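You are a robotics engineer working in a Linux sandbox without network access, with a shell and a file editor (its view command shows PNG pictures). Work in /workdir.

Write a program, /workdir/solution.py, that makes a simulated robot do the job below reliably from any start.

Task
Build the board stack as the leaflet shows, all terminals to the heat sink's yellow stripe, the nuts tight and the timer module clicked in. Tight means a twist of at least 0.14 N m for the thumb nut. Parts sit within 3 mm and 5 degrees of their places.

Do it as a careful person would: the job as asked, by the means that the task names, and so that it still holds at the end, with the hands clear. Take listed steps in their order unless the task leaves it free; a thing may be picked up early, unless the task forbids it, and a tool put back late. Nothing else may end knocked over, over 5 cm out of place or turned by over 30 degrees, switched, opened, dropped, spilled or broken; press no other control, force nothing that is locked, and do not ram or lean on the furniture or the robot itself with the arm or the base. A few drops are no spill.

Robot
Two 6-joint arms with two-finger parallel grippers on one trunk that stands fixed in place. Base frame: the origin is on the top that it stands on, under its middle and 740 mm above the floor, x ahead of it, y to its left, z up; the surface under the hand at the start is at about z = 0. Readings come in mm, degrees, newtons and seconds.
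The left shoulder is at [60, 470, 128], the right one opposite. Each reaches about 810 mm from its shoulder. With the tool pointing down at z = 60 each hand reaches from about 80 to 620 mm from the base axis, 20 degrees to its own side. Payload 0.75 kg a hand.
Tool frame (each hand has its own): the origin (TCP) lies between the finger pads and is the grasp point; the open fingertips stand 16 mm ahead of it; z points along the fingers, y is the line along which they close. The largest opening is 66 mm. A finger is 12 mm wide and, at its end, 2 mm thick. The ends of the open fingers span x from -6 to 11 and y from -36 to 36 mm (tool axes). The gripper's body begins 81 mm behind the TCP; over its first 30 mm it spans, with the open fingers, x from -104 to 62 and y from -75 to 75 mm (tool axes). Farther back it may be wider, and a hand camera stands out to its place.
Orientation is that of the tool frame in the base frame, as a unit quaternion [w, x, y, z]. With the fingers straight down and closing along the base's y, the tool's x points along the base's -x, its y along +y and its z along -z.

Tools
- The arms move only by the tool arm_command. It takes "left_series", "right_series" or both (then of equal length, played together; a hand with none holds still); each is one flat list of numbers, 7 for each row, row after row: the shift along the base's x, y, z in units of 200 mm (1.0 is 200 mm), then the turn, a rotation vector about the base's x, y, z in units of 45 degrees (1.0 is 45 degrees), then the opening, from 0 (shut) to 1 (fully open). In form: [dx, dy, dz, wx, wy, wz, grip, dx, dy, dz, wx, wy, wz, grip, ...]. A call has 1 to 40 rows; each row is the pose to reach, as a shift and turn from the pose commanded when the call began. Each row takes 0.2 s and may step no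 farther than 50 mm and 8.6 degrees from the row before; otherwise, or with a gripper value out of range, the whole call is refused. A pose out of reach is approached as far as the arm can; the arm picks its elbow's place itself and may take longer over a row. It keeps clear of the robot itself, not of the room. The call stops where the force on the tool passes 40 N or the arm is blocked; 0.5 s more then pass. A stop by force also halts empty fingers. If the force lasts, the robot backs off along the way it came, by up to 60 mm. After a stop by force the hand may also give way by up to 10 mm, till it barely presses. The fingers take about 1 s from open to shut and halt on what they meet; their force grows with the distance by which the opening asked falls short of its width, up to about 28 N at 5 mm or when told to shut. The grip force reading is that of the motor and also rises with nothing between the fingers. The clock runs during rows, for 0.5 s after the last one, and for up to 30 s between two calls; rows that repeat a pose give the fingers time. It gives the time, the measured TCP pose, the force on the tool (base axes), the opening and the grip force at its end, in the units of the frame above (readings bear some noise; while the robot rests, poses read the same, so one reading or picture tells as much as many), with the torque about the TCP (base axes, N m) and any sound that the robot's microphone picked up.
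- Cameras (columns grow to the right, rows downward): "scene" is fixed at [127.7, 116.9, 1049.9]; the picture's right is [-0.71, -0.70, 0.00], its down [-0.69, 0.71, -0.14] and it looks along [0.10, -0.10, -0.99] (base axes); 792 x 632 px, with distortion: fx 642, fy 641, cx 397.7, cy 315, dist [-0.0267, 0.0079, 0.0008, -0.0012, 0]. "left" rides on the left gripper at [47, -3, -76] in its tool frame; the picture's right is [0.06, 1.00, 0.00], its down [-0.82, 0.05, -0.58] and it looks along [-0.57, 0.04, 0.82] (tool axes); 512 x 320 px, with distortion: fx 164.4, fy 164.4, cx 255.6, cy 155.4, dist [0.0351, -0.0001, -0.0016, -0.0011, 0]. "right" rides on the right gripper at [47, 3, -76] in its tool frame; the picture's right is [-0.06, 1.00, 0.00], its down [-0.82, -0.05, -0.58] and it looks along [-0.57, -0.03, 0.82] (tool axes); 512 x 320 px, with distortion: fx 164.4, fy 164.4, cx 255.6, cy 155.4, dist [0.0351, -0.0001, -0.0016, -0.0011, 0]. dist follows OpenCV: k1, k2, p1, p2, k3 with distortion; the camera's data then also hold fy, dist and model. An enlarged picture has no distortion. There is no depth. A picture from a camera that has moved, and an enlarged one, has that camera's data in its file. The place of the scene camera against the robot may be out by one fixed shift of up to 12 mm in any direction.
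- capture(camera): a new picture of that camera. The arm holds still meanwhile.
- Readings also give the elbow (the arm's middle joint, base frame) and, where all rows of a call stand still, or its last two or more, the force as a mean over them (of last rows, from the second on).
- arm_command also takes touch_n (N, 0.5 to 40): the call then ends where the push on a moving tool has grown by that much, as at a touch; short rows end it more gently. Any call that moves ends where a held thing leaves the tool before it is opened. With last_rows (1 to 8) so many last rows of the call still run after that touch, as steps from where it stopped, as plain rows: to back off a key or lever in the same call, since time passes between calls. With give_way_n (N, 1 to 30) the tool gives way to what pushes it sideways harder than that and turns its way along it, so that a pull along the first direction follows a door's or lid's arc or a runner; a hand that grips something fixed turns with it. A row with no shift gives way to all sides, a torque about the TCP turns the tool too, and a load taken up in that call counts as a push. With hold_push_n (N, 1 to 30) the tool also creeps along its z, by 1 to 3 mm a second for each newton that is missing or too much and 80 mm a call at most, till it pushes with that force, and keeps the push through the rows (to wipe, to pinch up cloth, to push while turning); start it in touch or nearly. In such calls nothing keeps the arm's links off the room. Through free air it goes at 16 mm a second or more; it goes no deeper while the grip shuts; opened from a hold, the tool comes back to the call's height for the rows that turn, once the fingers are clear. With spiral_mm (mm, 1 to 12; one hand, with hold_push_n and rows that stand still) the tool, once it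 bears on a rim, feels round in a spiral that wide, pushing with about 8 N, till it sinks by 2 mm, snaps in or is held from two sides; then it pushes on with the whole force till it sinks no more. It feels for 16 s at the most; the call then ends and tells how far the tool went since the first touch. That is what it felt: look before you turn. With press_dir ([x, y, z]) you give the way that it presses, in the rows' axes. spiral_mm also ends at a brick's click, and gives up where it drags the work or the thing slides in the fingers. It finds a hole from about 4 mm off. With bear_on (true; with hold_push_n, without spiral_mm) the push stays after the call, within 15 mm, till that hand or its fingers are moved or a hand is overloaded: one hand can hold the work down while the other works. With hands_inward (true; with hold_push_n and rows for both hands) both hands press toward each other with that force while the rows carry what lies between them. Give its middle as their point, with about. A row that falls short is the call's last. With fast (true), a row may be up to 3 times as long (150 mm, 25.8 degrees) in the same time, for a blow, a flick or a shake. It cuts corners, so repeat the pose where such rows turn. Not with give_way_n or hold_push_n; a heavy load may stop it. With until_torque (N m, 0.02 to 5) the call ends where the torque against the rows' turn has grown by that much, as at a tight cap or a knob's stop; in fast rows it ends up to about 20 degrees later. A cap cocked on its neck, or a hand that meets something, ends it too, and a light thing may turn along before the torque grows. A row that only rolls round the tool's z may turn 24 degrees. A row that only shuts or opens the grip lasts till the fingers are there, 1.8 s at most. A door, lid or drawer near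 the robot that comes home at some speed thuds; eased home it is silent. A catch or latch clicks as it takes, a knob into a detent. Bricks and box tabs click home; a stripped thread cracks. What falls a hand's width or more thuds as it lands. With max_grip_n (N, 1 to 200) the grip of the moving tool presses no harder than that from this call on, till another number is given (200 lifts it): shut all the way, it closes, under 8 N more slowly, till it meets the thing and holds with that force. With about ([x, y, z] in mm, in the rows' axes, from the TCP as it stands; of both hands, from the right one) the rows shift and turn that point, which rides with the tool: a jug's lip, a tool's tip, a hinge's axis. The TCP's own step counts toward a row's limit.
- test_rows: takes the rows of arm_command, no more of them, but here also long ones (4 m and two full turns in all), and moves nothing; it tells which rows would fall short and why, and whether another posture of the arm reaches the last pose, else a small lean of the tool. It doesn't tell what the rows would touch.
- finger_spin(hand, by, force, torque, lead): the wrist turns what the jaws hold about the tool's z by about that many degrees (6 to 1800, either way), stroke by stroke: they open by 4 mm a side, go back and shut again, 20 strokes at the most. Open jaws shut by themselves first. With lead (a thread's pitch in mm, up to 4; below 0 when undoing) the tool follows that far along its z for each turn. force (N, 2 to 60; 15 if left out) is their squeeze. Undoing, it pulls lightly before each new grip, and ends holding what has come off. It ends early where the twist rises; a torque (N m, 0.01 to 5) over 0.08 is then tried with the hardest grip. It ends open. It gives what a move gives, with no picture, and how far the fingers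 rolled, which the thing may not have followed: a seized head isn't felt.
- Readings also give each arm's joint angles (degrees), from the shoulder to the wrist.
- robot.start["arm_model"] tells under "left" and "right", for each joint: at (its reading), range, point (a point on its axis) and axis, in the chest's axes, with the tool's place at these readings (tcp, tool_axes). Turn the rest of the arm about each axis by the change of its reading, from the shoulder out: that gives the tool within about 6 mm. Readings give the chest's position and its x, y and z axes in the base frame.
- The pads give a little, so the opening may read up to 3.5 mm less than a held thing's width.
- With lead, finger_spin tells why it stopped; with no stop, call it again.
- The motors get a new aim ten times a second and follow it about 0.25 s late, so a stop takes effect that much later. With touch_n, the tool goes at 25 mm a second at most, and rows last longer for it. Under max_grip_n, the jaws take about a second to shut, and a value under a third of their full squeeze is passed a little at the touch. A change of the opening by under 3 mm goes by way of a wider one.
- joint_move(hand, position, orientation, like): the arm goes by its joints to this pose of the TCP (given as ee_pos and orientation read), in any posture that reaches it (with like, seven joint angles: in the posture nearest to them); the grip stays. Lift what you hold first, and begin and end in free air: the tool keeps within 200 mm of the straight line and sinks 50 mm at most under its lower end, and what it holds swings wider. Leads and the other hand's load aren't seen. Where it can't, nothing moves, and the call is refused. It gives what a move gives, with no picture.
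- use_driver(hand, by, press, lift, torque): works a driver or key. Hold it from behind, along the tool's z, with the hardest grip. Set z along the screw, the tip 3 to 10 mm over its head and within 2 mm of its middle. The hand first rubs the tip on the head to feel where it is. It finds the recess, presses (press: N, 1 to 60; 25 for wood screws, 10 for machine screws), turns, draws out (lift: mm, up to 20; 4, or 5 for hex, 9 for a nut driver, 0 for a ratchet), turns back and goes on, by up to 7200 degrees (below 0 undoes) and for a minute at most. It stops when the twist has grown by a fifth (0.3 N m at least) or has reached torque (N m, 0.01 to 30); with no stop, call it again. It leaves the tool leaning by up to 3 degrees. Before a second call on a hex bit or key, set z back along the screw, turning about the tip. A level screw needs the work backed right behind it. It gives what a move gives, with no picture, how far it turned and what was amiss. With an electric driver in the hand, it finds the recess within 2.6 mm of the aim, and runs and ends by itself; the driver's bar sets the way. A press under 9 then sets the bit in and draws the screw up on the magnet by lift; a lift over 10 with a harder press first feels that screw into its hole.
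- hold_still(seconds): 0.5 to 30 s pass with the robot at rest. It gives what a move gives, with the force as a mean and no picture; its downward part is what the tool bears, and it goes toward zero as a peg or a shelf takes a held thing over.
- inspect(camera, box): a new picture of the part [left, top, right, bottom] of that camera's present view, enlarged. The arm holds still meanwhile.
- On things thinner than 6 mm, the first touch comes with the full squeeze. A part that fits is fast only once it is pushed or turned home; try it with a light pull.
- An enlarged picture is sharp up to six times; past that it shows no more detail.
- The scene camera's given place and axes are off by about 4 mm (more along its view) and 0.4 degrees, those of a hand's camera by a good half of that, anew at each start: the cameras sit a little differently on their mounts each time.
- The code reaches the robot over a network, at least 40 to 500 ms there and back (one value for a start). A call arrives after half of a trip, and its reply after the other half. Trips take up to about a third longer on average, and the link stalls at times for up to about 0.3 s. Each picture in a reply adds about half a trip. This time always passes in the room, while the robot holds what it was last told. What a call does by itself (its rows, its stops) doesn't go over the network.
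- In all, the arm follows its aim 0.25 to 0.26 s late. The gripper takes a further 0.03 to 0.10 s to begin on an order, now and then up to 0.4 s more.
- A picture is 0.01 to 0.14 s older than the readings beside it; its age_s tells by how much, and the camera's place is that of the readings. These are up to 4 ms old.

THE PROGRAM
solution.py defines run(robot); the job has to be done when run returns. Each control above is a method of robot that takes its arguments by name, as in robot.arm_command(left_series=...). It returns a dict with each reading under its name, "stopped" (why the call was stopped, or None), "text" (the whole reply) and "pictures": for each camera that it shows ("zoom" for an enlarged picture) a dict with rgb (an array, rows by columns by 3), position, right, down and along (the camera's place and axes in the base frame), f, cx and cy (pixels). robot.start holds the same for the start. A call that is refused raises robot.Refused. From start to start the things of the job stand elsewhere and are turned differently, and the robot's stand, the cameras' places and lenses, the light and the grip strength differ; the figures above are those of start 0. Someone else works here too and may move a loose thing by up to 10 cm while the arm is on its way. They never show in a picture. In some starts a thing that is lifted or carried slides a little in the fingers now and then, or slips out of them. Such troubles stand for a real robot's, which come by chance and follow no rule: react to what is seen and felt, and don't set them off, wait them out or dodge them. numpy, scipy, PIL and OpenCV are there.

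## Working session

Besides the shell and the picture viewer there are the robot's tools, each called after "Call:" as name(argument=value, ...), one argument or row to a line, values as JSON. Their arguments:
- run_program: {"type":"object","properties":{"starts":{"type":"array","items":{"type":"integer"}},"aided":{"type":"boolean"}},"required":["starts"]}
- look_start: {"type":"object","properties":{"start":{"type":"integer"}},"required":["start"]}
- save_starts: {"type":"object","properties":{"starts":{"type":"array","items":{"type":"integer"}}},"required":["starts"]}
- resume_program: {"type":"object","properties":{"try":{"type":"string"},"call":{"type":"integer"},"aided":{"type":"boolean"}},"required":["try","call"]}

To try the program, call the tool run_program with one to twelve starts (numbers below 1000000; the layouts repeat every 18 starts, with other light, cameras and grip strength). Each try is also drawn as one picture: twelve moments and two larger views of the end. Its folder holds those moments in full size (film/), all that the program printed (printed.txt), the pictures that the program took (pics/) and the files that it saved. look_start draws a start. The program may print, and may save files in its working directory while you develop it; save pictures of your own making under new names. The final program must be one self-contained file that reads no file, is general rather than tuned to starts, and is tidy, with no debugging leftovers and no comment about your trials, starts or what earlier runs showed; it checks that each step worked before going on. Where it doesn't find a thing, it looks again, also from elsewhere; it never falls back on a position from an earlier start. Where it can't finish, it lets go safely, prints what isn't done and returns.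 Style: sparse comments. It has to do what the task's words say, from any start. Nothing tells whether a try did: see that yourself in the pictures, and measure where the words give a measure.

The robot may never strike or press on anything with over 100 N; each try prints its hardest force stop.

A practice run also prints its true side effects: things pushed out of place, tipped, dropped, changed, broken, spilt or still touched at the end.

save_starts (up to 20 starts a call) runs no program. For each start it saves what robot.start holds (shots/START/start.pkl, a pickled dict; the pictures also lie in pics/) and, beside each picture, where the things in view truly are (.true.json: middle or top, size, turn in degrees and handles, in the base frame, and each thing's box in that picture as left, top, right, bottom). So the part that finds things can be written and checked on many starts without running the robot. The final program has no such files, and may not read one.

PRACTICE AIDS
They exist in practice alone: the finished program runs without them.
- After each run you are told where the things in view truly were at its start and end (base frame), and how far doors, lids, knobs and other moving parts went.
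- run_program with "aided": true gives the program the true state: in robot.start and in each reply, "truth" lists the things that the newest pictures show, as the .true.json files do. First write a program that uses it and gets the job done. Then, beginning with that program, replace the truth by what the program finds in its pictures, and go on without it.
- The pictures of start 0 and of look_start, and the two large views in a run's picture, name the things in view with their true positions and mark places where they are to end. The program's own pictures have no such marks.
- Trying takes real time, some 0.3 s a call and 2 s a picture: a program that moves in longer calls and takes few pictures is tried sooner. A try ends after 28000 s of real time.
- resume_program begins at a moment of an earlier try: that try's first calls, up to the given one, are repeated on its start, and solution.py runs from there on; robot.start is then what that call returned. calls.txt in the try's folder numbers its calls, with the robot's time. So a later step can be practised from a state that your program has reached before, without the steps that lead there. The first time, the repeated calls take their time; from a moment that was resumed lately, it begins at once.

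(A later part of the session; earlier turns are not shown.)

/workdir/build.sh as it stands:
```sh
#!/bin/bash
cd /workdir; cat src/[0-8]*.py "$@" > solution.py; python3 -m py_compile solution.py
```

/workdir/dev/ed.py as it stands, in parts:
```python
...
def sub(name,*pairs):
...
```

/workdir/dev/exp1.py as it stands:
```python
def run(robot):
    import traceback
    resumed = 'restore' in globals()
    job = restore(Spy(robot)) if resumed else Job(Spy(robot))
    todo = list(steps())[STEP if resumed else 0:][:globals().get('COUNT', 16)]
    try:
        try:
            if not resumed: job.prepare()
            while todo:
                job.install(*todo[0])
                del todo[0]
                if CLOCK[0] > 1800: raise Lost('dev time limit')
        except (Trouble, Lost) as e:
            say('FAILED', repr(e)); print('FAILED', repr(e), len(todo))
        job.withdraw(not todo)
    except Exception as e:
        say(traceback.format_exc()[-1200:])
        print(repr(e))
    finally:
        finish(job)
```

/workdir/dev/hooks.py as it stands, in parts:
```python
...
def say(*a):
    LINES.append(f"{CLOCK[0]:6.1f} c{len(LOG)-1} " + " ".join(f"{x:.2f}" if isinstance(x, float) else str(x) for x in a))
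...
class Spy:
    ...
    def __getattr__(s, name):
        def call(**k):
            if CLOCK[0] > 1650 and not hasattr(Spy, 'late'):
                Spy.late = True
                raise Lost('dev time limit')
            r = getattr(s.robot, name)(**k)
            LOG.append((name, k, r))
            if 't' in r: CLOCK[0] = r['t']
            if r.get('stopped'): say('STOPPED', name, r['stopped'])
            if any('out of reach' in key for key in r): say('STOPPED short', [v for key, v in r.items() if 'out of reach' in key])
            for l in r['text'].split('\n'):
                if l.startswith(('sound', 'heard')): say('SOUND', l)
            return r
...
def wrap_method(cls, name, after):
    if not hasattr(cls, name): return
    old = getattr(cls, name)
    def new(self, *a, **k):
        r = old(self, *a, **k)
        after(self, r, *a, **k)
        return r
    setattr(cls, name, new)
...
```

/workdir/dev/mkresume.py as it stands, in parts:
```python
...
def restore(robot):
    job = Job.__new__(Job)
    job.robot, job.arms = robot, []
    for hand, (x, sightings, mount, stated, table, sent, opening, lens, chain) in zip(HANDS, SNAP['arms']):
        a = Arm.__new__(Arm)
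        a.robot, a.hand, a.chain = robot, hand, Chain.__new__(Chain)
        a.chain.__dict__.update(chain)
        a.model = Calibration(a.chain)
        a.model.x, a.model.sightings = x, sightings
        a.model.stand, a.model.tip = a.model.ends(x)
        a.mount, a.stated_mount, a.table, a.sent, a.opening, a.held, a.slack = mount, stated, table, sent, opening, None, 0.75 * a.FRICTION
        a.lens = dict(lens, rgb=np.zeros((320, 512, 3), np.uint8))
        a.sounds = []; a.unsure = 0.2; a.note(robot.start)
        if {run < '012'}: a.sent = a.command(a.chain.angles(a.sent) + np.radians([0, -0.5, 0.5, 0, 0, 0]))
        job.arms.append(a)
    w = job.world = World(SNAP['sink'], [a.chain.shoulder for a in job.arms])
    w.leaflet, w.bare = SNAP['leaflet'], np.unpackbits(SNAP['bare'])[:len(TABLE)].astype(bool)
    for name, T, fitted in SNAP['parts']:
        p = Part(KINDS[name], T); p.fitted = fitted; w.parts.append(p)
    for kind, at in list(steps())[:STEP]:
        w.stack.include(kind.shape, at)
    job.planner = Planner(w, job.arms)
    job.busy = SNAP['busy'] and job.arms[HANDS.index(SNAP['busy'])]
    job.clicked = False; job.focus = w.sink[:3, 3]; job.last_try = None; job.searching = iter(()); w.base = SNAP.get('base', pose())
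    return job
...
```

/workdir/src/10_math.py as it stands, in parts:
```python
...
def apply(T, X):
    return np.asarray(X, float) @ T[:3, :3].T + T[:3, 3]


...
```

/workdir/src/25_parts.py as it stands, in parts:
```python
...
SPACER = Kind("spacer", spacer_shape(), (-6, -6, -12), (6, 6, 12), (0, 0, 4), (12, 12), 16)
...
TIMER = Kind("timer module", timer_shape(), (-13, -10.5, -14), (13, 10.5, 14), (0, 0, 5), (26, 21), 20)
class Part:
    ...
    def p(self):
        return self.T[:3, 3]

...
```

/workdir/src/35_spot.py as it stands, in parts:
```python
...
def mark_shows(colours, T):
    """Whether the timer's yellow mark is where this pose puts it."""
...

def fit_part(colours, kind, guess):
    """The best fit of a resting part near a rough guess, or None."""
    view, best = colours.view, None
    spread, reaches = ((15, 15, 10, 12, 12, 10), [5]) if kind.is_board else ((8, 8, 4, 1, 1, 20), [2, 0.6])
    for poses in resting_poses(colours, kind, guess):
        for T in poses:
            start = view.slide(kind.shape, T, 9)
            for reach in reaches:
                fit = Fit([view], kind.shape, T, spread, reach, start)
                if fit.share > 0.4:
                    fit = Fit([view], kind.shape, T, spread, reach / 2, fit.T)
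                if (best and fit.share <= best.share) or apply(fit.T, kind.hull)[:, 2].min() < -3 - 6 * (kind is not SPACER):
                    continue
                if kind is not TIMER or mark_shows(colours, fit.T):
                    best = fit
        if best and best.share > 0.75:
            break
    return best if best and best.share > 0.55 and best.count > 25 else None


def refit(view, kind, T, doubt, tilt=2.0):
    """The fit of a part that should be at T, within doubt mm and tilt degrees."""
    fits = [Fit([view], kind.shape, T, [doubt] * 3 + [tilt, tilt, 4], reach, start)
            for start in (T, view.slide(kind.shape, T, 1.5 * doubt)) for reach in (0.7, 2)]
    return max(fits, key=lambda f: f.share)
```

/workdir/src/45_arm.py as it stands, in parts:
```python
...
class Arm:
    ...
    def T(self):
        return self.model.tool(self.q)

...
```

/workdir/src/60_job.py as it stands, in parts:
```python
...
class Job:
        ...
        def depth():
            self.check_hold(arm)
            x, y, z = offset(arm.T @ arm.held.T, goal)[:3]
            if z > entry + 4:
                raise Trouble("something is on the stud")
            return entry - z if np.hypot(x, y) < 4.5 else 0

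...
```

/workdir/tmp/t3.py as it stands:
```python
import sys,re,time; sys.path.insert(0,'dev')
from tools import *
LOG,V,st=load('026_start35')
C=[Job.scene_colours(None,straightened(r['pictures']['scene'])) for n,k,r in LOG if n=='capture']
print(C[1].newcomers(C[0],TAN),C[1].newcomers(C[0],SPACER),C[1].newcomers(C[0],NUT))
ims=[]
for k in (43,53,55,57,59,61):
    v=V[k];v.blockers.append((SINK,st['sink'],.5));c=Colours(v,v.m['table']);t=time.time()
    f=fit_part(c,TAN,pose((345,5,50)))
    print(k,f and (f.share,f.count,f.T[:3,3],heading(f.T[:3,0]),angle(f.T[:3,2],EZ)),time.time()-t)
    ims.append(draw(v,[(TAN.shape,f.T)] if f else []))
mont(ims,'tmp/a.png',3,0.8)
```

```bash
cd /workdir; head -c 29000 src/60_job.py
```

```text
# ---------------------------------------------------------------- the job

class Job:
    def __init__(self, robot):
        self.robot = robot
        self.arms = [Arm(robot, hand) for hand in HANDS]
        self.world = self.planner = self.busy = self.focus = self.searching = self.last_try = self.overview = None
        self.clicked = False

    # ------------------------------------------------------------ getting about

    def move(self, arm, goal, opening=None):
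        """Goes to goal round all known things, slowly where they are near, and sets the fingers' opening."""
        opening = arm.opening if opening is None else opening
        for _ in range(3):
            if arm.q[2] < np.radians(14):
                arm.bend()
        if opening < arm.opening - 3:
            arm.grip(opening)
        qs, rooms = self.world.route(arm, goal)
        steps = [offset(arm.chain.tool(a), arm.chain.tool(b)) for a, b in zip(qs[1:], qs)]
        paces = np.clip(2.5 * np.minimum(rooms[1:], rooms[:-1]), 12, 32 if arm.held else 60)
        s = np.cumsum([0] + [max(norm(x[:3]), 260 * norm(x[3:]), 0.01) / pace for x, pace in zip(steps, paces)])
        at = s[-1] * (1 - np.cos(np.linspace(0, np.pi, min(int(s[-1]) + 4, 36))[1:])) / 2
        if arm.play(arm.leading(np.array([np.interp(at, s, q) for q in qs.T]).T), fast=True):
            raise Trouble("the arm was stopped on its way")
        arm.arrive(goal)
        if opening > arm.opening:
            arm.grip(opening)

    def park(self, arm):
        R = turn(EZ, -12 * SIDE[arm.hand])
        self.move(arm, pose(arm.chain.shoulder * (1, 1, 0) + R @ (250, 0, 210), R @ DOWN))

    def clear_away(self):
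        if self.busy:
            self.park(self.busy)
        self.busy = None

    def travel(self, arm, goal, opening=None):
        """Moves the arm to goal, with the other one out of its way."""
        if self.busy is not arm:
            self.clear_away()
        self.busy = arm
        self.move(arm, goal, opening)

    @staticmethod
    def raised(arm, by):
        return arm.within_reach(shifted(arm.T, by * EZ))

    @staticmethod
    def aimed(arm, eye, target, yaw, share=1.0):
        """The tool's pose with the camera at eye, leant by a share of the way towards the target."""
        R = turn(EZ, yaw) @ DOWN
        R = rot(share * rotvec(swing(R @ unit((-0.17, 0, 1)), unit(target - eye)))) @ R
        return pose(eye - R @ arm.mount[:3, 3], R)

    # ------------------------------------------------------------ looking

    def scene_colours(self, picture):
        view = View(picture, camera_pose(picture))
        return Colours(view, table_colour([view]))

    def prepare(self):
        pictures = {name: straightened(picture) for name, picture in self.robot.start["pictures"].items()}
        seen, first = [self.scene_colours(pictures["scene"])], [arm.q for arm in self.arms]
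        for arm in self.arms:
            view = View(pictures[arm.hand], arm.T @ arm.mount, arm.blockers())
            arm.table = table_colour([view])
            seen.append(Colours(view, arm.table))
        sink = next((T for T in map(find_sink, seen) if T is not None), None)
        if sink is None:
            raise Lost("the heat sink was not found")
        self.world = World(sink, [arm.chain.shoulder for arm in self.arms])
        self.world.leaflet = pose(sink[:3, 3] + 120 * EX, turn(EY, LEAFLET_LEAN))
        self.planner = Planner(self.world, self.arms)
        self.busy, self.focus = self.arms[1], sink[:3, 3]
        for arm in self.arms:
            if not arm.find_fingers():
                self.park(arm)
                arm.find_fingers()
            self.persist(self.calibrate, arm)
        self.world.base = pose(np.mean([arm.model.x[6:9] for arm in self.arms], 0))
        self.clear_away()
        seen = [self.scene_view()] + [Colours(View(pictures[arm.hand], T @ arm.mount, [(fingers_shape(FULL_OPENING), T, 1)]), arm.table)
                                      for arm, T in ((a, a.model.tool(q)) for a, q in zip(self.arms, first))]
        self.world.leaflet = find_leaflet(seen, sink)

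    def scene_view(self):
        """The scene camera's view, lined up with the heat sink."""
        colours, world = self.scene_colours(straightened(self.robot.capture(camera="scene")["pictures"]["scene"])), self.world
        view = colours.view
        fit = Fit([view], SINK, world.sink, (8, 8, 8, 0.3, 0.3, 0.3), 4, view.slide(SINK, world.sink, 16))
        if fit.share > 0.5:
            view.T = shifted(view.T, world.sink[:3, 3] - fit.T[:3, 3])
        return colours

    def survey(self):
        """Looks over the bench from above with the arms out of the way."""
        with contextlib.suppress(Trouble):
            self.clear_away()
        self.overview = self.scene_view()
        self.world.take_in(self.overview)

    def find_fallen(self, kind):
        """Looks at what has turned up since the last survey, from the focus on, till a part of this kind shows."""
        before = self.overview
        self.survey()
        view, news = self.overview.view, self.overview.newcomers(before, kind)
        for p in sorted(news, key=lambda p: norm(p - self.focus))[:3]:
            p = view.at_height(view.project(p), self.world.landing(view, p)[2] + kind.foot + 2)
            for distance in (280, 360) if kind.is_board else (170, 220):
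                with contextlib.suppress(Trouble):
                    arm, T = self.vantage(p, distance)
                    self.travel(arm, T, FULL_OPENING)
                    self.examine(arm, Part(kind, pose(p)), 25)
                    return

    def look_round(self, arm, p, reach):
        """Looks at the table within reach of p; gives the view's colours and the parts that it shows."""
        fixed = [(shape, T, 0.5) for shape, T, _ in self.world.fixed()[:2]]
        ring = [p + turn(EZ, a) @ (reach, 0, 0) for a in range(0, 360, 30)]
        colours = Colours(arm.look(ring, fixed), arm.table)
        return colours, self.world.take_in(colours)

    def vantage(self, p, distance):
        """The arm and its tool's pose for a look down on the table at p."""
        best = 25, None, None
        slants = (0, -0.45, 0.45)
        for x, y, yaw, arm in itertools.product(slants, slants, range(0, 360, 60), self.arms):
            T = self.aimed(arm, p + distance * unit((x, y, 1)), p, yaw)
            cost = arm.strain(T) + 6 * (x * x + y * y) + (arm is not self.busy) + 0.3 * abs(arm.model.angles(T)[5] - arm.q[5])
            if cost < best[0]:
                best = min(best, (cost + self.world.crowding(T, FULL_OPENING), arm, T), key=lambda option: option[0])
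        if best[1] is None:
            raise Trouble("the place is out of sight")
        return best[1:]

    def search(self):
        """Looks over the bench from above, then patch by patch from near the focus on. After each look,
        gives the doubt that a part may have by now to be worth a try."""
        world, last = self.world, self.focus
        for shift, doubt in ((0, 15), (PATCH / 2, 35)):
            self.survey()
            yield doubt
            patches = self.focus + grid_points(*[np.arange(-7, 8) * PATCH + shift] * 2)
            patches = patches[np.any([world.open_table(patches + d) for d in around((0, 0, 0), (60, 60, 0))], 0)]
            while len(patches):
                nearest = np.argmin(norm(patches - self.focus, axis=1) + 0.5 * norm(patches - last, axis=1))
                last, patches = patches[nearest], np.delete(patches, nearest, 0)
                with contextlib.suppress(Trouble):
                    arm, T = self.vantage(last, 380)
                    self.travel(arm, T, FULL_OPENING)
                    self.look_round(arm, last, 0.73 * PATCH)
                yield doubt

    def examine(self, arm, part, reach):
        """Fits the part's pose; where it has gone, gives the part of its kind that turned up nearby."""
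        world, kind, before = self.world, part.kind, part.T if part.fitted else None
        colours, shown = self.look_round(arm, part.p, kind.radius + reach)
        fit = again = None if before is None else refit(colours.view, kind, before, 3, 2 if kind.is_board else 0.4)
        if not fit or fit.share < 0.75:
            other = fit_part(colours, kind, part.T)
            fit = other if not fit or other and other.share > fit.share + 0.08 else fit
        world.parts = [p for p in world.parts if p is not part]
        needed = 0.55 + 0.07 * kind.is_round if part in shown or fit is again else 0.68 + 0.1 * kind.is_round
        if fit and fit.share > needed:
            part.T, part.fitted = fit.T, True
            world.parts = [part] + [p for p in world.parts if p.fitted or not part.covers(p)]
            return colours
        world.mistakes.append((kind, part.p))
        if part not in shown:
            self.move(arm, self.raised(arm, max(part.p[2] + 150 - arm.T[2, 3], 0)), FULL_OPENING)
            self.look_round(arm, part.p, 130)
        raise Mistake(f"the {kind.name} was not where it was expected")

    def sight_sink(self, arm, doubt):
        """Looks at the heat sink, which may seem doubt mm off, and learns from it where the hand is."""
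        world = self.world
        arm.wait(0.5)
        view = arm.look(apply(world.sink, np.vstack([around((0, 0, 0), (100 + doubt, 55 + doubt, 0)),
                                                     around((0, 0, STUD_TOP), (66 + doubt, 25 + doubt, 0))])),
                        [(world.stack, world.sink, 1.5)])
        fit = fit_sink(view, world.sink, doubt)
        if fit.share > 0.7 and fit.count > 60:
            arm.model.learn(arm.q, fit, world.sink)
            return True
        return False

    def calibrate(self, arm):
        side, centre, sightings = SIDE[arm.hand], self.world.sink[:3, 3], 0
        for eye, roll in 3 * (((-40, 90, 300), 0), ((-50, 30, 250), -100), ((-20, 60, 270), 70), ((-60, 270, 330), 0)):
            yaw = side * roll + heading(centre - arm.chain.shoulder) * (roll != 0)
            self.travel(arm, arm.within_reach(self.aimed(arm, centre + np.multiply(eye, (1, side, 1)), centre, yaw, 0.7)))
            sightings += self.sight_sink(arm, (50, 24, 14, 12)[sightings])
            if sightings == 4:
                return
        raise Trouble("the heat sink was not made out from the hand")

    # ------------------------------------------------------------ picking up

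    def choose(self, kind, goal):
        """The loose part of this kind that is handiest for the goal."""
        def cost(part):
            far = [[max(norm((p - arm.chain.shoulder)[:2]) - 470, 0) / 45 for p in (part.p, goal[:3, 3])]
                   for arm in self.arms]
            return self.world.doubt(part) + min(np.square(far).sum(1).min(), 14) + 6 * (part.T[2, 2] < 0.8)

        for doubt in itertools.chain([15], self.searching):
            if any(p.kind is kind and self.world.doubt(p) < doubt for p in self.world.parts):
                break
        parts = [p for p in self.world.parts if p.kind is kind]
        if not parts:
            raise Lost(f"no {kind.name} was found")
        return min(parts, key=cost)

    def plan(self, part, goal, colours=None):
        def clutter(tool, gap):
            cost = sum(14 * np.exp(-np.square(offset(tool, bad) / (30, 30, 30, 0.5, 0.5, 0.5)).sum()) for bad in part.bad_holds)
            if not colours:
                return cost
            tips = [(FINGERTIP[0] + x, side * (gap / 2 + y), FINGERTIP[2]) for x in (-6, 0, 6) for y in (-2, 3) for side in (-1, 1)]
            X = apply(tool, tips)
            return cost + np.nansum(colours.share(colours.dark, X) * np.clip((17 - X[:, 2]) / 8, 0, 1)) / 3

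        return self.planner.best(part, goal, clutter)

    def pick_up(self, part, goal):
        """Takes the part with a hold that suits its goal, or else a stop on the way there."""
        kind, move = part.kind, self.plan(part, goal)
        for _ in range(3):
            arm = move.arm
            back = (75 if kind.is_board else 55) * unit(EZ - move.pick[:3, 2])
            self.travel(arm, self.world.hover(arm, shifted(move.pick, back)), FULL_OPENING)
            colours = self.examine(arm, part, 38)
            move = self.plan(part, goal, colours)
            if move.arm is arm:
                break
        if move.cost > 90:
            raise Trouble(f"the {kind.name} cannot be reached")
        opening, T = min(move.width + kind.room, FULL_OPENING), part.T
        way = T[:3, 2] if kind.is_board else EZ
        arm = move.arm
        part.bad_holds.append(move.pick)
        self.travel(arm, shifted(move.pick, 27 * way), opening)
        arm.settle(shifted(move.pick, 25 * way))
        self.examine(arm, part, 12)
        if norm(part.p - T[:3, 3]) > 8 or abs(part.T[:3, 2] @ T[:3, 2]) < 0.97:
            raise Mistake(f"the {kind.name} has moved")
        pick = shifted(move.pick, part.p - T[:3, 3]) if kind.is_round else part.T @ inv(T) @ move.pick
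        arm.descend(shifted(pick, way))
        for higher in (0, 1, 2.5):
            if arm.reach(shifted(pick, higher * way), (2.2, 2.2, 2.5)) > 2:
                raise Trouble(f"the fingers did not get round the {kind.name}")
            arm.grip(0)
            if arm.gap < move.width + 2.5:
                break
            arm.grip(opening)
        if not -4.5 < arm.gap - move.width < 2.5:
            raise Trouble(f"the fingers missed the {kind.name}")
        part.bad_holds.pop()
        self.world.parts.remove(part)
        part.home, part.T = part.T, inv(arm.T) @ part.T
        part.T[1, 3] -= apply(part.T, kind.grip)[1]
        arm.held = part
        overlap = 8 - arm.zone_gap(apply(part.home, kind.hull)).min()
        if overlap > 0:
            arm.glide(shifted(arm.T, 1.3 * overlap * unit((arm.T[:3, 3] - arm.chain.shoulder) * (1, 1, 0)) + 5 * EZ), 8)
        arm.glide(self.raised(arm, max(45, self.world.headroom(apply(part.home, kind.hull)))))
        return move

    def check_hold(self, arm):
        """Measures how the part sits in the fingers."""
        part, kind = arm.held, arm.held.kind
        view = arm.look(apply(arm.T @ part.T, kind.hull * (1 + 7 / kind.radius)))
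        view.blockers = [view.blockers[0], (SINK, self.world.sink, 0.5)]
        pivot, fit = arm.T @ pose(apply(part.T, kind.grip)), refit(view, kind, arm.T @ part.T, 3)
        for doubt, swings in ((3, (-5, 5, -11, 11)), (8, (0, -10, 10, -20, 20, -30, 30)), (3, (0, -5, 5))):
            fits = [refit(view, kind, pivot @ pose(R=turn(EY, a)) @ inv(pivot) @ fit.T, doubt, 5) for a in swings]
            best = max(fit, *fits, key=lambda f: f.count * f.share ** 3 * (1.12 if f is fit else 1))
            if best is fit and fit.share > 0.8:
                break
            fit = best
        if fit.share < 0.55:
            raise Trouble(f"the {kind.name} does not sit right in the fingers")
        part.T = inv(arm.T) @ fit.T

    def let_go(self, arm, room, height):
        arm.held = None
        if arm.gap > 2:  # fingers shut on nothing would sweep things aside as they open
            arm.grip(min(arm.gap + room, FULL_OPENING))
        clear = arm.within_reach(shifted(arm.T, (height - arm.T[2, 3]) * EZ))
        if not arm.glide(clear, 20):
            arm.arrive(clear)
        if arm.T[2, 3] < height - 9:
            arm.glide(clear)

    def set_down(self, arm, rest):
        """Lays the held part down in the given pose, to take it anew."""
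        part = arm.held
        self.travel(arm, arm.within_reach(shifted(rest, 30 * EZ) @ inv(part.T)))
        with contextlib.suppress(Trouble):
            self.check_hold(arm)
        arm.line_up(shifted(rest, 12 * EZ) @ inv(part.T), 2)
        arm.glide(shifted(rest, -EZ) @ inv(part.T), 4)
        part.T = arm.T @ part.T
        self.let_go(arm, 14, arm.T[2, 3] + 35)
        self.world.parts.append(part)

    # ------------------------------------------------------------ building

    def pinpoint(self, arm, kind, goal):
        """The goal, corrected by a close look at the socket or at a stud."""
        if kind is TIMER:
            board = goal @ inv(TIMER_SEAT)
            fit = refit(arm.look(apply(board, BLUE.hull * 1.05), [(SINK, self.world.sink, 0)]), BLUE, board, 2)
            return fit.T @ TIMER_SEAT if fit.share > 0.6 else goal
        tips = apply(self.world.sink, [(x, y, STUD_TOP) for x, y in STUDS]) if kind.is_board else [(*goal[:2, 3], STUD_TOP)]
        view = arm.look(np.vstack([around(tip, 9) for tip in tips]))
        fits = [Fit([view], STUD_TIP, pose(tip), (2, 2, 0.1, 0.1, 0.1, 0.1), 0.5, view.slide(STUD_TIP, pose(tip), 3))
                for tip in tips]
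        shifts = [fit.T[:3, 3] - tip for fit, tip in zip(fits, tips) if fit.share > 0.68 and fit.count > 30]
        return shifted(goal, np.median(shifts, 0)) if shifts else goal

    def approaches(self, arm, tool, goal, entry):
        """Try after try, brings the held part to rest just over its way in, entry mm over its goal,
        and gives the tool's pose with the part at the goal."""
        part, kind = arm.held, arm.held.kind
        over = arm.within_reach(shifted(tool, (entry + (42 if kind is NUT else 32)) * EZ))
        self.travel(arm, over)
        for attempt, aside in enumerate((0, 0, EX, -EX, EY, -EY)):
            self.check_hold(arm)
            place = self.pinpoint(arm, kind, goal) if attempt or kind in (NUT, TIMER) else goal
            if kind.is_round:
                R = tool[:3, :3] @ part.T[:3, :3]
                place = pose(place[:3, 3], swing(R[:, 2] * np.sign(R[2, 2]), EZ) @ R)
            end = shifted(place, aside) @ inv(part.T)
            planned, needed = (self.planner.awkwardness(arm, T, entry + 8, arm.gap + 12) for T in (tool, end))
            if kind is NUT:
                askew = needed == np.inf or abs(part.p[0] - 3) > 3.2 or angle(part.T[:3, 2], -EZ) > 6
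            else:
                askew = needed > planned + 10 and angle(end[:3, 2], tool[:3, 2]) > 5
            if askew:
                raise Trouble(f"the {kind.name} sits askew in the fingers")
            arm.line_up(shifted(end, (entry + 9) * EZ), 0.9 if kind is SPACER else 0.65)
            yield end
            arm.glide(over)
        raise Trouble(f"the {kind.name} would not go on")

    def stack_up(self, arm, tool, goal):
        part = arm.held
        entry = STUD_TOP + part.kind.foot - goal[2, 3]
        for end in self.approaches(arm, tool, goal, entry):
            arm.glide(shifted(end, (entry - 7) * EZ), 4)
            if arm.T[2, 3] < end[2, 3] + entry - 3.5:
                arm.glide(shifted(end, EZ), 10, touch_n=12)
            for _ in range(2):
                if arm.T[2, 3] > end[2, 3] + 6:
                    arm.seek(6, 2.5)
            if arm.T[2, 3] < end[2, 3] + 6:
                if part.kind.is_board:
                    return
                self.check_hold(arm)
                if norm(offset(arm.T @ part.T, goal)[:3] * (1, 1, 0.2)) < 3.5:
                    return

    def start_nut(self, arm, tool, goal):
        """Sets the nut on its stud and turns it, bearing on it, till the thread draws it down."""
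        def depth():
            self.check_hold(arm)
            x, y, z = offset(arm.T @ arm.held.T, goal)[:3]
            if z > entry + 4:
                raise Trouble("something is on the stud")
            return entry - z if np.hypot(x, y) < 4.5 else 0

        q, entry = arm.model.angles(tool), STUD_TOP + NUT.foot - goal[2, 3]
        q[5] = arm.chain.limits[5, 0] + np.radians(25)
        for attempt, end in enumerate(self.approaches(arm, arm.model.tool(q), goal, entry)):
            arm.glide(shifted(end, (entry - 3.5) * EZ), 4)
            if depth() > 0.4 or attempt > 1:
                arm.spin(310)
                if depth() > 0.75:
                    return
                arm.spin(-320)

    def tighten(self, goal):
        """Runs a started nut down and twists it tight."""
        def cost(wrench):
            poses = [shifted(wrench.at(a), rise * EZ) for a in range(-50, 51, 20) for rise in (0, 27)]
            return (wrench.arm is not self.busy) + max(wrench.arm.strain(T) + self.world.crowding(T, 30) for T in poses)

        wrench = min((Wrench(arm, goal, flip) for arm in self.arms for flip in (0, 180)), key=cost)
        arm, over = wrench.arm, shifted(wrench.at(Wrench.REACH), 27 * EZ)
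        self.travel(arm, over, 34)
        nut = self.confirm(arm, NUT, goal, (6, 0))
        wrench.axis[:2, 3] = nut[:2, 3]
        wrench.engage()
        wrench.run_down((nut[2, 3] - goal[2, 3]) / PITCH)
        tight = wrench.make_tight()
        self.let_go(arm, 8, over[2, 3])
        if self.confirm(arm, NUT, goal, (0, 3))[2, 3] > goal[2, 3] + 2.5 or not tight:
            raise Trouble("the thumb nut is not tight")

    def plug_in(self, arm, tool, goal):
        for end in self.approaches(arm, tool, goal, 6):
            arm.sounds.clear()
            arm.glide(shifted(end, EZ), 3)
            arm.seek(20, 3)
            self.clicked = "snap" in str(arm.sounds) or "click" in str(arm.sounds)
            if self.clicked:
                return
            self.check_hold(arm)
            if norm(offset(arm.T @ arm.held.T, goal)[:3]) < 4.8:
                return

    def press_home(self, goal):
        """Presses on the timer with shut fingers, unless it has clicked already."""
        if self.clicked:
            return
        arm = self.busy
        tool = pose(apply(goal, TIMER.top * EZ), swing(arm.T[:3, 2], -EZ) @ arm.T[:3, :3]) @ pose(-FINGERTIP)
        self.travel(arm, shifted(tool, 25 * EZ), 8)
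        arm.line_up(shifted(tool, 15 * EZ), 1.5)
        arm.sounds.clear()
        arm.glide(tool, 4)
        arm.bear_down(28, 15)
        self.clicked = "snap" in str(arm.sounds) or "click" in str(arm.sounds)
        arm.glide(shifted(tool, 25 * EZ))
        arm.grip(40)
        if self.confirm(arm, TIMER, goal)[2, 3] > goal[2, 3] + 1 and not self.clicked:
            raise Trouble("the timer module has not clicked in")

    def confirm(self, arm, kind, goal, rises=(0,)):
        """The pose of the part at its goal, or risen from it by so much."""
        world = self.world
        view = arm.look(apply(goal, kind.hull * (1 + 12 / kind.radius)), [(SINK, world.sink, 0), (world.stack, world.sink, -0.5)])
        fit = max((refit(view, kind, shifted(goal, rise * EZ), 2) for rise in rises), key=lambda f: f.share)
        if len(rises) > 1:
            fit = Fit([view], kind.shape, fit.T, (12, 12, 12, 2, 2, 4), 0.7)
        x, y, z = fit.T[:3, 3] - goal[:3, 3]
        seen = fit.share > {NUT: 0.78, SPACER: 0.66}.get(kind, 0.5) and fit.count > 24
        if not (seen and np.hypot(x, y) < 4.5 and -5 < z < max(rises) + 4):
            raise Trouble(f"the {kind.name} is not in its place")
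        return fit.T

    def in_place(self, kind, goal):
        """Looks whether the last try left the part at its goal, from where the hand is and from elsewhere."""
        arm, put, self.last_try = self.last_try.arm, self.last_try.put, None
        poses = [arm.within_reach(pose((*put[:2, 3], STUD_TOP + height), turn(EZ, roll) @ put[:3, :3]))
                 for height, roll in ((50, 0), (80, 70), (80, -70))]
        for T in [None] * int(norm((arm.T - poses[0])[:3, 3]) < 35) + [T for T in poses if arm.strain(T) < np.inf]:
            with contextlib.suppress(Trouble):
                if T is not None:
                    self.travel(arm, T, FULL_OPENING)
                self.confirm(arm, kind, goal, {NUT: (6,), TIMER: (0, 3)}.get(kind, (0,)))
                return True
        return False

    def fetch(self, kind, goal):
        """Gets a loose part of this kind to the goal."""
        if self.last_try and self.in_place(kind, goal):
            return
        part = self.choose(kind, goal)
        part.tries += 1
        for _ in range(4):
            move = self.pick_up(part, goal)
            if not move.stopover:
                break
            self.set_down(move.arm, at_rest(kind, move.put @ part.T))
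        else:
            raise Trouble(f"the {kind.name} cannot be brought to its place")
        self.last_try = move
        {NUT: self.start_nut, TIMER: self.plug_in}.get(kind, self.stack_up)(move.arm, move.put, goal)
        self.let_go(move.arm, 12, max(STUD_TOP, move.arm.T[2, 3]) + 34)
        if not self.in_place(kind, goal):
            raise Slip(kind)

    def recover(self, trouble):
        """Frees the hand and lifts it; after a slip, looks where the part has gone."""
        arm = self.busy
        if arm is None or isinstance(trouble, Mistake):
            return
        arm.wait(1)
        height = max(arm.T[2, 3] + max(10, self.world.headroom(around(arm.T[:3, 3], 25))), 70)
        if arm.held:
            arm.glide(shifted(arm.T, (height - arm.T[2, 3]) * EZ))
            self.set_down(arm, self.planner.refuge(arm))
        elif arm.T[2, 3] < 170:
            self.let_go(arm, 12, height)
        if isinstance(trouble, Slip):
            self.focus, self.searching = arm.T[:3, 3] * (1, 1, 0), self.search()
            self.find_fallen(trouble.kind)

    def persist(self, step, *arguments):
        """Does the step, and again after a trouble, a few times."""
        troubles, last = 0, None
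        while True:
            try:
                if last:
                    self.recover(last)
                return step(*arguments)
            except Trouble as trouble:
                troubles, last = troubles + (0.25 if isinstance(trouble, Mistake) else 1), trouble
                if troubles > 5:
                    raise

    def install(self, kind, at):
        goal, self.searching = self.world.sink @ pose(at), self.search()
        self.survey()
        self.persist(self.fetch, kind, goal)
        self.world.stack.include(kind.shape, at)
        if kind in (NUT, TIMER):
            self.persist(self.tighten if kind is NUT else self.press_home, goal)
        else:
            self.sight_sink(self.busy, 4)

    def withdraw(self, finished):
        """Lays down what is held and takes the hands away."""
        for _ in range(3):
            with contextlib.suppress(Trouble, self.robot.Refused):
                if not finished:
                    self.recover(None)
                return self.clear_away()


def steps():
    """The leaflet's steps: each part's kind and its place on the heat sink."""
    z = STANDOFF_TOP
    for board, small in ((TAN, SPACER), (GREEN, SPACER), (BLUE, NUT)):
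        z += PCB
        yield board, (0, 0, z)
        for x, y in STUDS:
            yield small, (x, y, z + small.foot)
        z += SPACER_LENGTH * (small is SPACER)
    yield TIMER, (0, SOCKET_Y, z + TIMER_SEAT[2, 3])


def run(robot):
    job, todo = Job(robot), list(steps())
    try:
        job.prepare()
        while todo:
            job.install(*todo[0])
            del todo[0]
    except (Trouble, Lost, robot.Refused) as reason:
        print(f"Stopped, as {reason}. Not done: {', '.join(kind.name for kind, _ in todo)}.")
    job.withdraw(not todo)
```

```bash
cd /workdir; tail -c +29001 src/60_job.py; cat dev/ed.py dev/digest.py dev/l.sh dev/show.py dev/fake.py dev/tools.py
```

```text
import glob
def sub(name,*pairs):
    p=glob.glob(f'/workdir/src/{name}*')[0] if '/' not in name else '/workdir/'+name;s=open(p).read()
    for a,b in zip(pairs[::2],pairs[1::2]):
        if isinstance(a,tuple):
            i=s.index(a[0]);j=s.index(a[1],i) if a[1] else len(s);s=s[:i]+b+s[j:]
        else:
            assert a in s,(name,a);s=s.replace(a,b)
    open(p,'w').write(s)
import sys,glob,re
for d in sorted(glob.glob(f'/workdir/runs/{sys.argv[1]}*')):
    L=open(d+'/say.txt').read().split('\n')
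    print('==',d.split('/')[-1],'done',sum('DONE' in l for l in L),'t',[l for l in L if l.strip()][-1][:7],'tw',*[l.split('twist ')[1][:4] for l in L if ' twist ' in l],'seeks',sum('sank' in l for l in L),'snap',sum('snap' in l for l in L))
    step='';out=[]
    for l in L:
        if ' STEP ' in l: step=l.split('STEP ')[1].split()[0]
        if re.search('TROUBLE|FAILED|STOPPED|SOUND|Error',l) and not re.search('sank and bears|snap|as much as was asked|torque grew|TROUBLE None',l):
            w=l.split(None,2);m=re.sub(r"; the commanded.*|arm_command stopped |\(the readings.*|TROUBLE |'\).*|the |force on the tool passed its limit at",'',w[-1])[:80]
            if out and out[-1][0]==(step,m): out[-1][1].append(w[1])
            else: out.append([(step,m),[w[1]]])
    for (s,m),c in out[:14]: print('  s'+s,*c[:3],f'x{len(c)}' if len(c)>3 else '',m)
#!/bin/bash
# l.sh RUN c0 c1 [width]
awk -v a=$2 -v b=$3 '{c=substr($2,2)+0} c>=a && c<=b' /workdir/runs/$1/say.txt | sed -E 's/ +/ /g; s/\[ /[/g; s/arm_command stopped //' | cut -c1-${4:-130}
import sys; sys.path.insert(0,'/workdir/dev')
from tools import *
KINDS = {k.name: k for k in (TAN, GREEN, BLUE, SPACER, NUT, TIMER)}
ims=[];scale=float(sys.argv[1]);cols=int(sys.argv[2])
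for a in sys.argv[3:]:
    if '_' in a: LOG,V,st=load(a);continue
    k=int(a.rstrip('r'));F=[f for f in st['fits'] if f[0]==k];F=[max(F,key=lambda f:f[3])] if F and a[-1]!='r' else []
    if k in V: ims.append(draw(V[k],[(KINDS[f[1]].shape,f[2]) for f in F],1,f'{k} '+' '.join(f'{f[3]:.2f}' for f in F)))
    elif LOG[k][2].get('pictures'): ims.append(list(LOG[k][2]['pictures'].values())[0]['rgb'])
mont(ims,'/workdir/tmp/a.png',cols,scale)
from tools import *
import re,base64
KINDS = {k.name: k for k in (TAN, GREEN, BLUE, SPACER, NUT, TIMER)}
def fake(run,step):
    LOG,_,st=pickle.load(open(f'/workdir/runs/{run}/log.pkl','rb'))
    call,snap=st['snaps'][step]
    src=open('/workdir/dev/mkresume.py').read()
    src=src[src.index('def restore'):src.rindex("''')")].replace("{run < '012'}",'False')
    g=dict(globals());g.update(SNAP=pickle.loads(snap),STEP=step);exec(src,g)
    class R: start=[x[2] for x in LOG[:call+1] if 'left_ee_pos' in x[2]][-1]
    return g['restore'](R)
import sys,glob,pickle,os
sys.path[:0]=['/workdir','/workdir/dev']
for _f in sorted(glob.glob('/workdir/src/[0-8]*.py')): exec(compile(open(_f).read(),_f,'exec'))
from mont import mont
from plot import panel,grid
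np.set_printoptions(precision=2,suppress=True,linewidth=200)
def draw(view,items,up=1,text=''):
    im=cv2.resize(view.rgb,None,fx=up,fy=up,interpolation=cv2.INTER_CUBIC)
    for shape,T in items:
        _,X,uv,n,t=view.outline(shape,T)
        if not len(X): continue
        m,s=view.find_edges(uv,n,t,2.5)
        for p,mm,ss in zip(uv,m,s):
            cv2.circle(im,tuple(int(v) for v in np.round(((p+.5)*up-.5)*16)),16,(0,255,0) if ss>0.035 and abs(mm)<1 else (255,0,0),-1,cv2.LINE_AA,4)
    cv2.putText(im,text,(3,16),0,0.55,(255,255,0),1,cv2.LINE_AA)
    return im
def bundle(views,Ts,build,par,free,iters=5,reach=(6,4,3,2.5,2.5)):
    """fit shape dims and one pose per view (or per group of views)"""
    par=dict(par);Ts=list(Ts)
    for it in range(iters):
        sh=build(par); shd=[build({**par,k:par[k]+0.01}) for k in free]
        n=len(free); A=np.eye(n)*0.01;b=np.zeros(n);back=[];res=[]
        for v,T in zip(views,Ts):
            idx,X,uv,nr,t=v.outline(sh,T); w0=reach[min(it,len(reach)-1)]
            m,s=v.find_edges(uv,nr,t,w0); P=apply(inv(v.T),X)
            g=np.c_[nr,-(nr*P[:,:2]).sum(1)/P[:,2]]*v.f/P[:,2:]@v.T[:3,:3].T
            J=np.c_[g,np.cross(X-T[:3,3],g)]; eye=apply(inv(T),v.T[:3,3])
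            D=np.array([((apply(T,d.samples(eye)[idx,:3])-X)*g).sum(1)/0.01 for d in shd]).T
            w=s/(s+.08)/(1+(m/(0.45*w0))**2)**2
            H=np.linalg.inv(J.T@(w[:,None]*J)+1e-3*np.eye(6)); C=J.T@(w[:,None]*D); e=J.T@(w*m)
            A+=D.T@(w[:,None]*D)-C.T@H@C; b+=D.T@(w*m)-C.T@H@e; back.append((H,C,e)); res.append(m[s>0.035])
        d=np.linalg.solve(A,b)
        for k,x in zip(free,d): par[k]+=x
        Ts=[nudged(T,H@(e-C@d)) for T,(H,C,e) in zip(Ts,back)]
    sd=np.sqrt(np.diag(np.linalg.inv(A)))
    print('median px',round(np.median(np.abs(np.concatenate(res))),3),', '.join(f'{k}={par[k]:.2f}({s:.2f})' for k,s in zip(free,sd)))
    return par,Ts
def load(d):
    LOG,VIEWS,state=pickle.load(open(f'/workdir/runs/{d}/log.pkl','rb'))
    V={}
    for m in VIEWS:
        v=View(LOG[m['call']][2]['pictures']['zoom'],m['T']);v.m=m;V[m['call']]=v
        v.blockers=[(fingers_shape(m['gap']),m['tool'],0.3)]
    return LOG,V,state
def bundlez(views,Ts,zs,build,par,free,iters=6,reach=(4,3,2.5,2.5,2.5),zsd=0.5):
    par=dict(par);Ts=[pose(v.at_height(v.project(T[:3,3]),z),T[:3,:3]) for v,T,z in zip(views,Ts,zs)]
    for it in range(iters):
        sh=build(par); shd=[build({**par,k:par[k]+0.01}) for k in free]
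        n=len(free); A=np.eye(n)*0.01;b=np.zeros(n);back=[];res=[]
        for v,T,z in zip(views,Ts,zs):
            idx,X,uv,nr,t=v.outline(sh,T); w0=reach[min(it,len(reach)-1)]
            m,s=v.find_edges(uv,nr,t,w0); P=apply(inv(v.T),X)
            g=np.c_[nr,-(nr*P[:,:2]).sum(1)/P[:,2]]*v.f/P[:,2:]@v.T[:3,:3].T
            J=np.c_[g,np.cross(X-T[:3,3],g)]; eye=apply(inv(T),v.T[:3,3])
            D=np.array([((apply(T,d.samples(eye)[idx,:3])-X)*g).sum(1)/0.01 for d in shd]).T
            w=s/(s+.08)/(1+(m/(0.45*w0))**2)**2
            pr=np.diag([1e-3,1e-3,1/zsd**2,1/.005**2,1/.005**2,1e-1]);pull=np.r_[0,0,z-T[2,3],rotvec(swing(T[:3,2],EZ))]
            H=np.linalg.inv(J.T@(w[:,None]*J)+pr); C=J.T@(w[:,None]*D); e=J.T@(w*m)+pr@pull
            A+=D.T@(w[:,None]*D)-C.T@H@C; b+=D.T@(w*m)-C.T@H@e; back.append((H,C,e)); res.append(m[s>0.035])
        d=np.linalg.solve(A,b)
        for k,x in zip(free,d): par[k]+=x
        Ts=[nudged(T,H@(e-C@d)) for T,(H,C,e) in zip(Ts,back)]
    sd=np.sqrt(np.diag(np.linalg.inv(A)))
    print(len(views),'median px',round(np.median(np.abs(np.concatenate(res))),3),', '.join(f'{k}={par[k]:.2f}({s:.2f})' for k,s in zip(free,sd)))
    return par,Ts
KINDS = {k.name: k for k in (TAN, GREEN, BLUE, SPACER, NUT, TIMER)}
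def cases(what,name='',pattern='*'):
    for f in sorted(glob.glob(f'/workdir/tmp/sets/{pattern}.pkl')):
        for c in pickle.load(open(f,'rb')):
            if c['what']==what and name in c['name']:
                m=c['m'];c['view']=View({**c['pic'],'rgb':cv2.imdecode(c['pic']['rgb'],1)},m['T'],[(fingers_shape(m['gap']),m['tool'],0.3),(SINK,c['sink'],.5)])
                yield c
```

```bash
cd /workdir; cat tmp/ex.py; grep -h "fit_part .* board" runs/02[3-6]*/say.txt | awk '{print $6,$7}' | sort -k2 -n | head -20 | tr '\n' ';'
```

```text
import sys; sys.path.insert(0,'dev')
from tools import *
rng=np.random.default_rng(0)
R={True:[],False:[]}
for c in cases('exam',sys.argv[1]):
    kind=KINDS[c['name']]
    col=Colours(c['view'],c['m']['table'])
    f=fit_part(col,kind,shifted(c['T'],np.r_[rng.normal(0,2,2),0]))
    g=refit(c['view'],kind,c['T'],3,0.4)
    s=f.share if f else 0
    R[bool(c['truth'])].append((s,g.share))
    if bool(c['truth'])!=(s>0.7) or (f and c['truth'] and abs(min(angle(f.T[:3,2],EZ),180-angle(f.T[:3,2],EZ))-min(c['truth'].get('tilt') or 0,180-(c['truth'].get('tilt') or 0)))>15): print(c['run'],c['call'],bool(c['truth']),round(s,2),round(g.share,2),round(c['share'],2),c['T'][:3,3].round(),f and round(angle(f.T[:3,2],EZ)),c['truth'] and c['truth'].get('tilt'))
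for k,v in R.items():
    if v: print(k,len(v),np.percentile(v,[0,5,50,95,100],axis=0).T)
[ -6.3;49 [638.1;59 [;NONE [;NONE [277.9;NONE [308.;NONE [312.;0.80 130;0.84 136;0.86 139;0.88 149;0.91 149;0.87 152;0.63 154;0.62 155;0.97 158;0.88 168;0.97 173;0.95 175;0.96 179;
```

```bash
cd /workdir; cat > tmp/e.py <<'E'
import sys; sys.path.insert(0,'dev')
from ed import sub
sub('35',("                if (best and fit.share <= best.share) or apply","def refit"),'''                if (not best or fit.share > best.share) and plausible(colours, kind, fit):
                    best = fit
        if best and best.share > 0.75:
            break
    return best if best and best.share > 0.55 else None


''',
"def fit_part(",'''def plausible(colours, kind, fit):
    if fit.count < (80 if kind.is_board else 26) or apply(fit.T, kind.hull)[:, 2].min() < (-3 if kind is SPACER else -9):
        return False
    if kind.is_board:
        return fit.T[2, 2] > 0.25
    return kind is not TIMER or mark_shows(colours, fit.T)


def fit_part(''')
sub('60',"if depth() > 0.4 or attempt > 1","if depth() > 0.2 or attempt > 1")
sub('dev/mkresume.py',"job.clicked = False;","job.clicked = False; job.overview = None;")
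E
python3 tmp/e.py; python3 tmp/t3.py; python3 tmp/ex.py board
```

```text
[array([346.54,   8.34,   0.  ])] [array([ 605.3, -639.1,    0. ]), array([414.98, -13.55,   0.  ]), array([417.62,  29.87,   0.  ]), array([375.93,  41.44,   0.  ]), array([283.62, -14.7 ,   0.  ]), array([282.78,  29.51,   0.  ])] [array([328.25, -24.72,   0.  ])]
43 (0.7989690721649485, 155, array([339.61,  11.19,  24.58]), np.float64(179.05163880502747), np.float64(2.211999368828244)) 1.3379626274108887
53 None 2.081599235534668
55 None 1.9780902862548828
57 (0.8846153846153846, 184, array([339.38,  12.34,  25.26]), np.float64(179.27864431815271), np.float64(0.19356630889885137)) 1.3266983032226562
59 (0.9182389937106918, 146, array([340.44,  12.8 ,  24.94]), np.float64(179.21240262158042), np.float64(1.0070201898055355)) 1.272641897201538
61 None 1.9107661247253418
026_start28 32 True 0.68 0.8 0.8 [400. 382.  12.] 15 15
True 136 [[0.68 0.88 0.95 0.98 1.  ]
 [0.61 0.86 0.95 0.98 1.  ]]
False 4 [[0.   0.   0.   0.55 0.64]
 [0.07 0.07 0.13 0.18 0.18]]
```

```bash
cd /workdir; sed -i 's/CLOCK\[0\] > 1650/CLOCK[0] > 2300/' dev/hooks.py; sed -i 's/CLOCK\[0\] > 1800/CLOCK[0] > 2400/' dev/exp1.py; cat >> dev/hooks.py <<'E'
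wrap_method(Colours, 'newcomers', lambda c, r, before, kind: say('  newcomers', kind.name, *[p[:2].round() for p in r]))
E
./build.sh; python3 dev/lint.py | tail -30; ./build.sh dev/hooks.py dev/exp1.py; cp -r src tmp/src_028; du -sh runs; df -h /workdir | tail -1
```

```text
unused globals ['run']
unused attrs []
unknown attrs ['FIRM', 'LIGHT', 'LOOSE', 'REACH']
long lines 26
2.7G	runs
/dev/vda        252G  4.3G   77G   6% /
```

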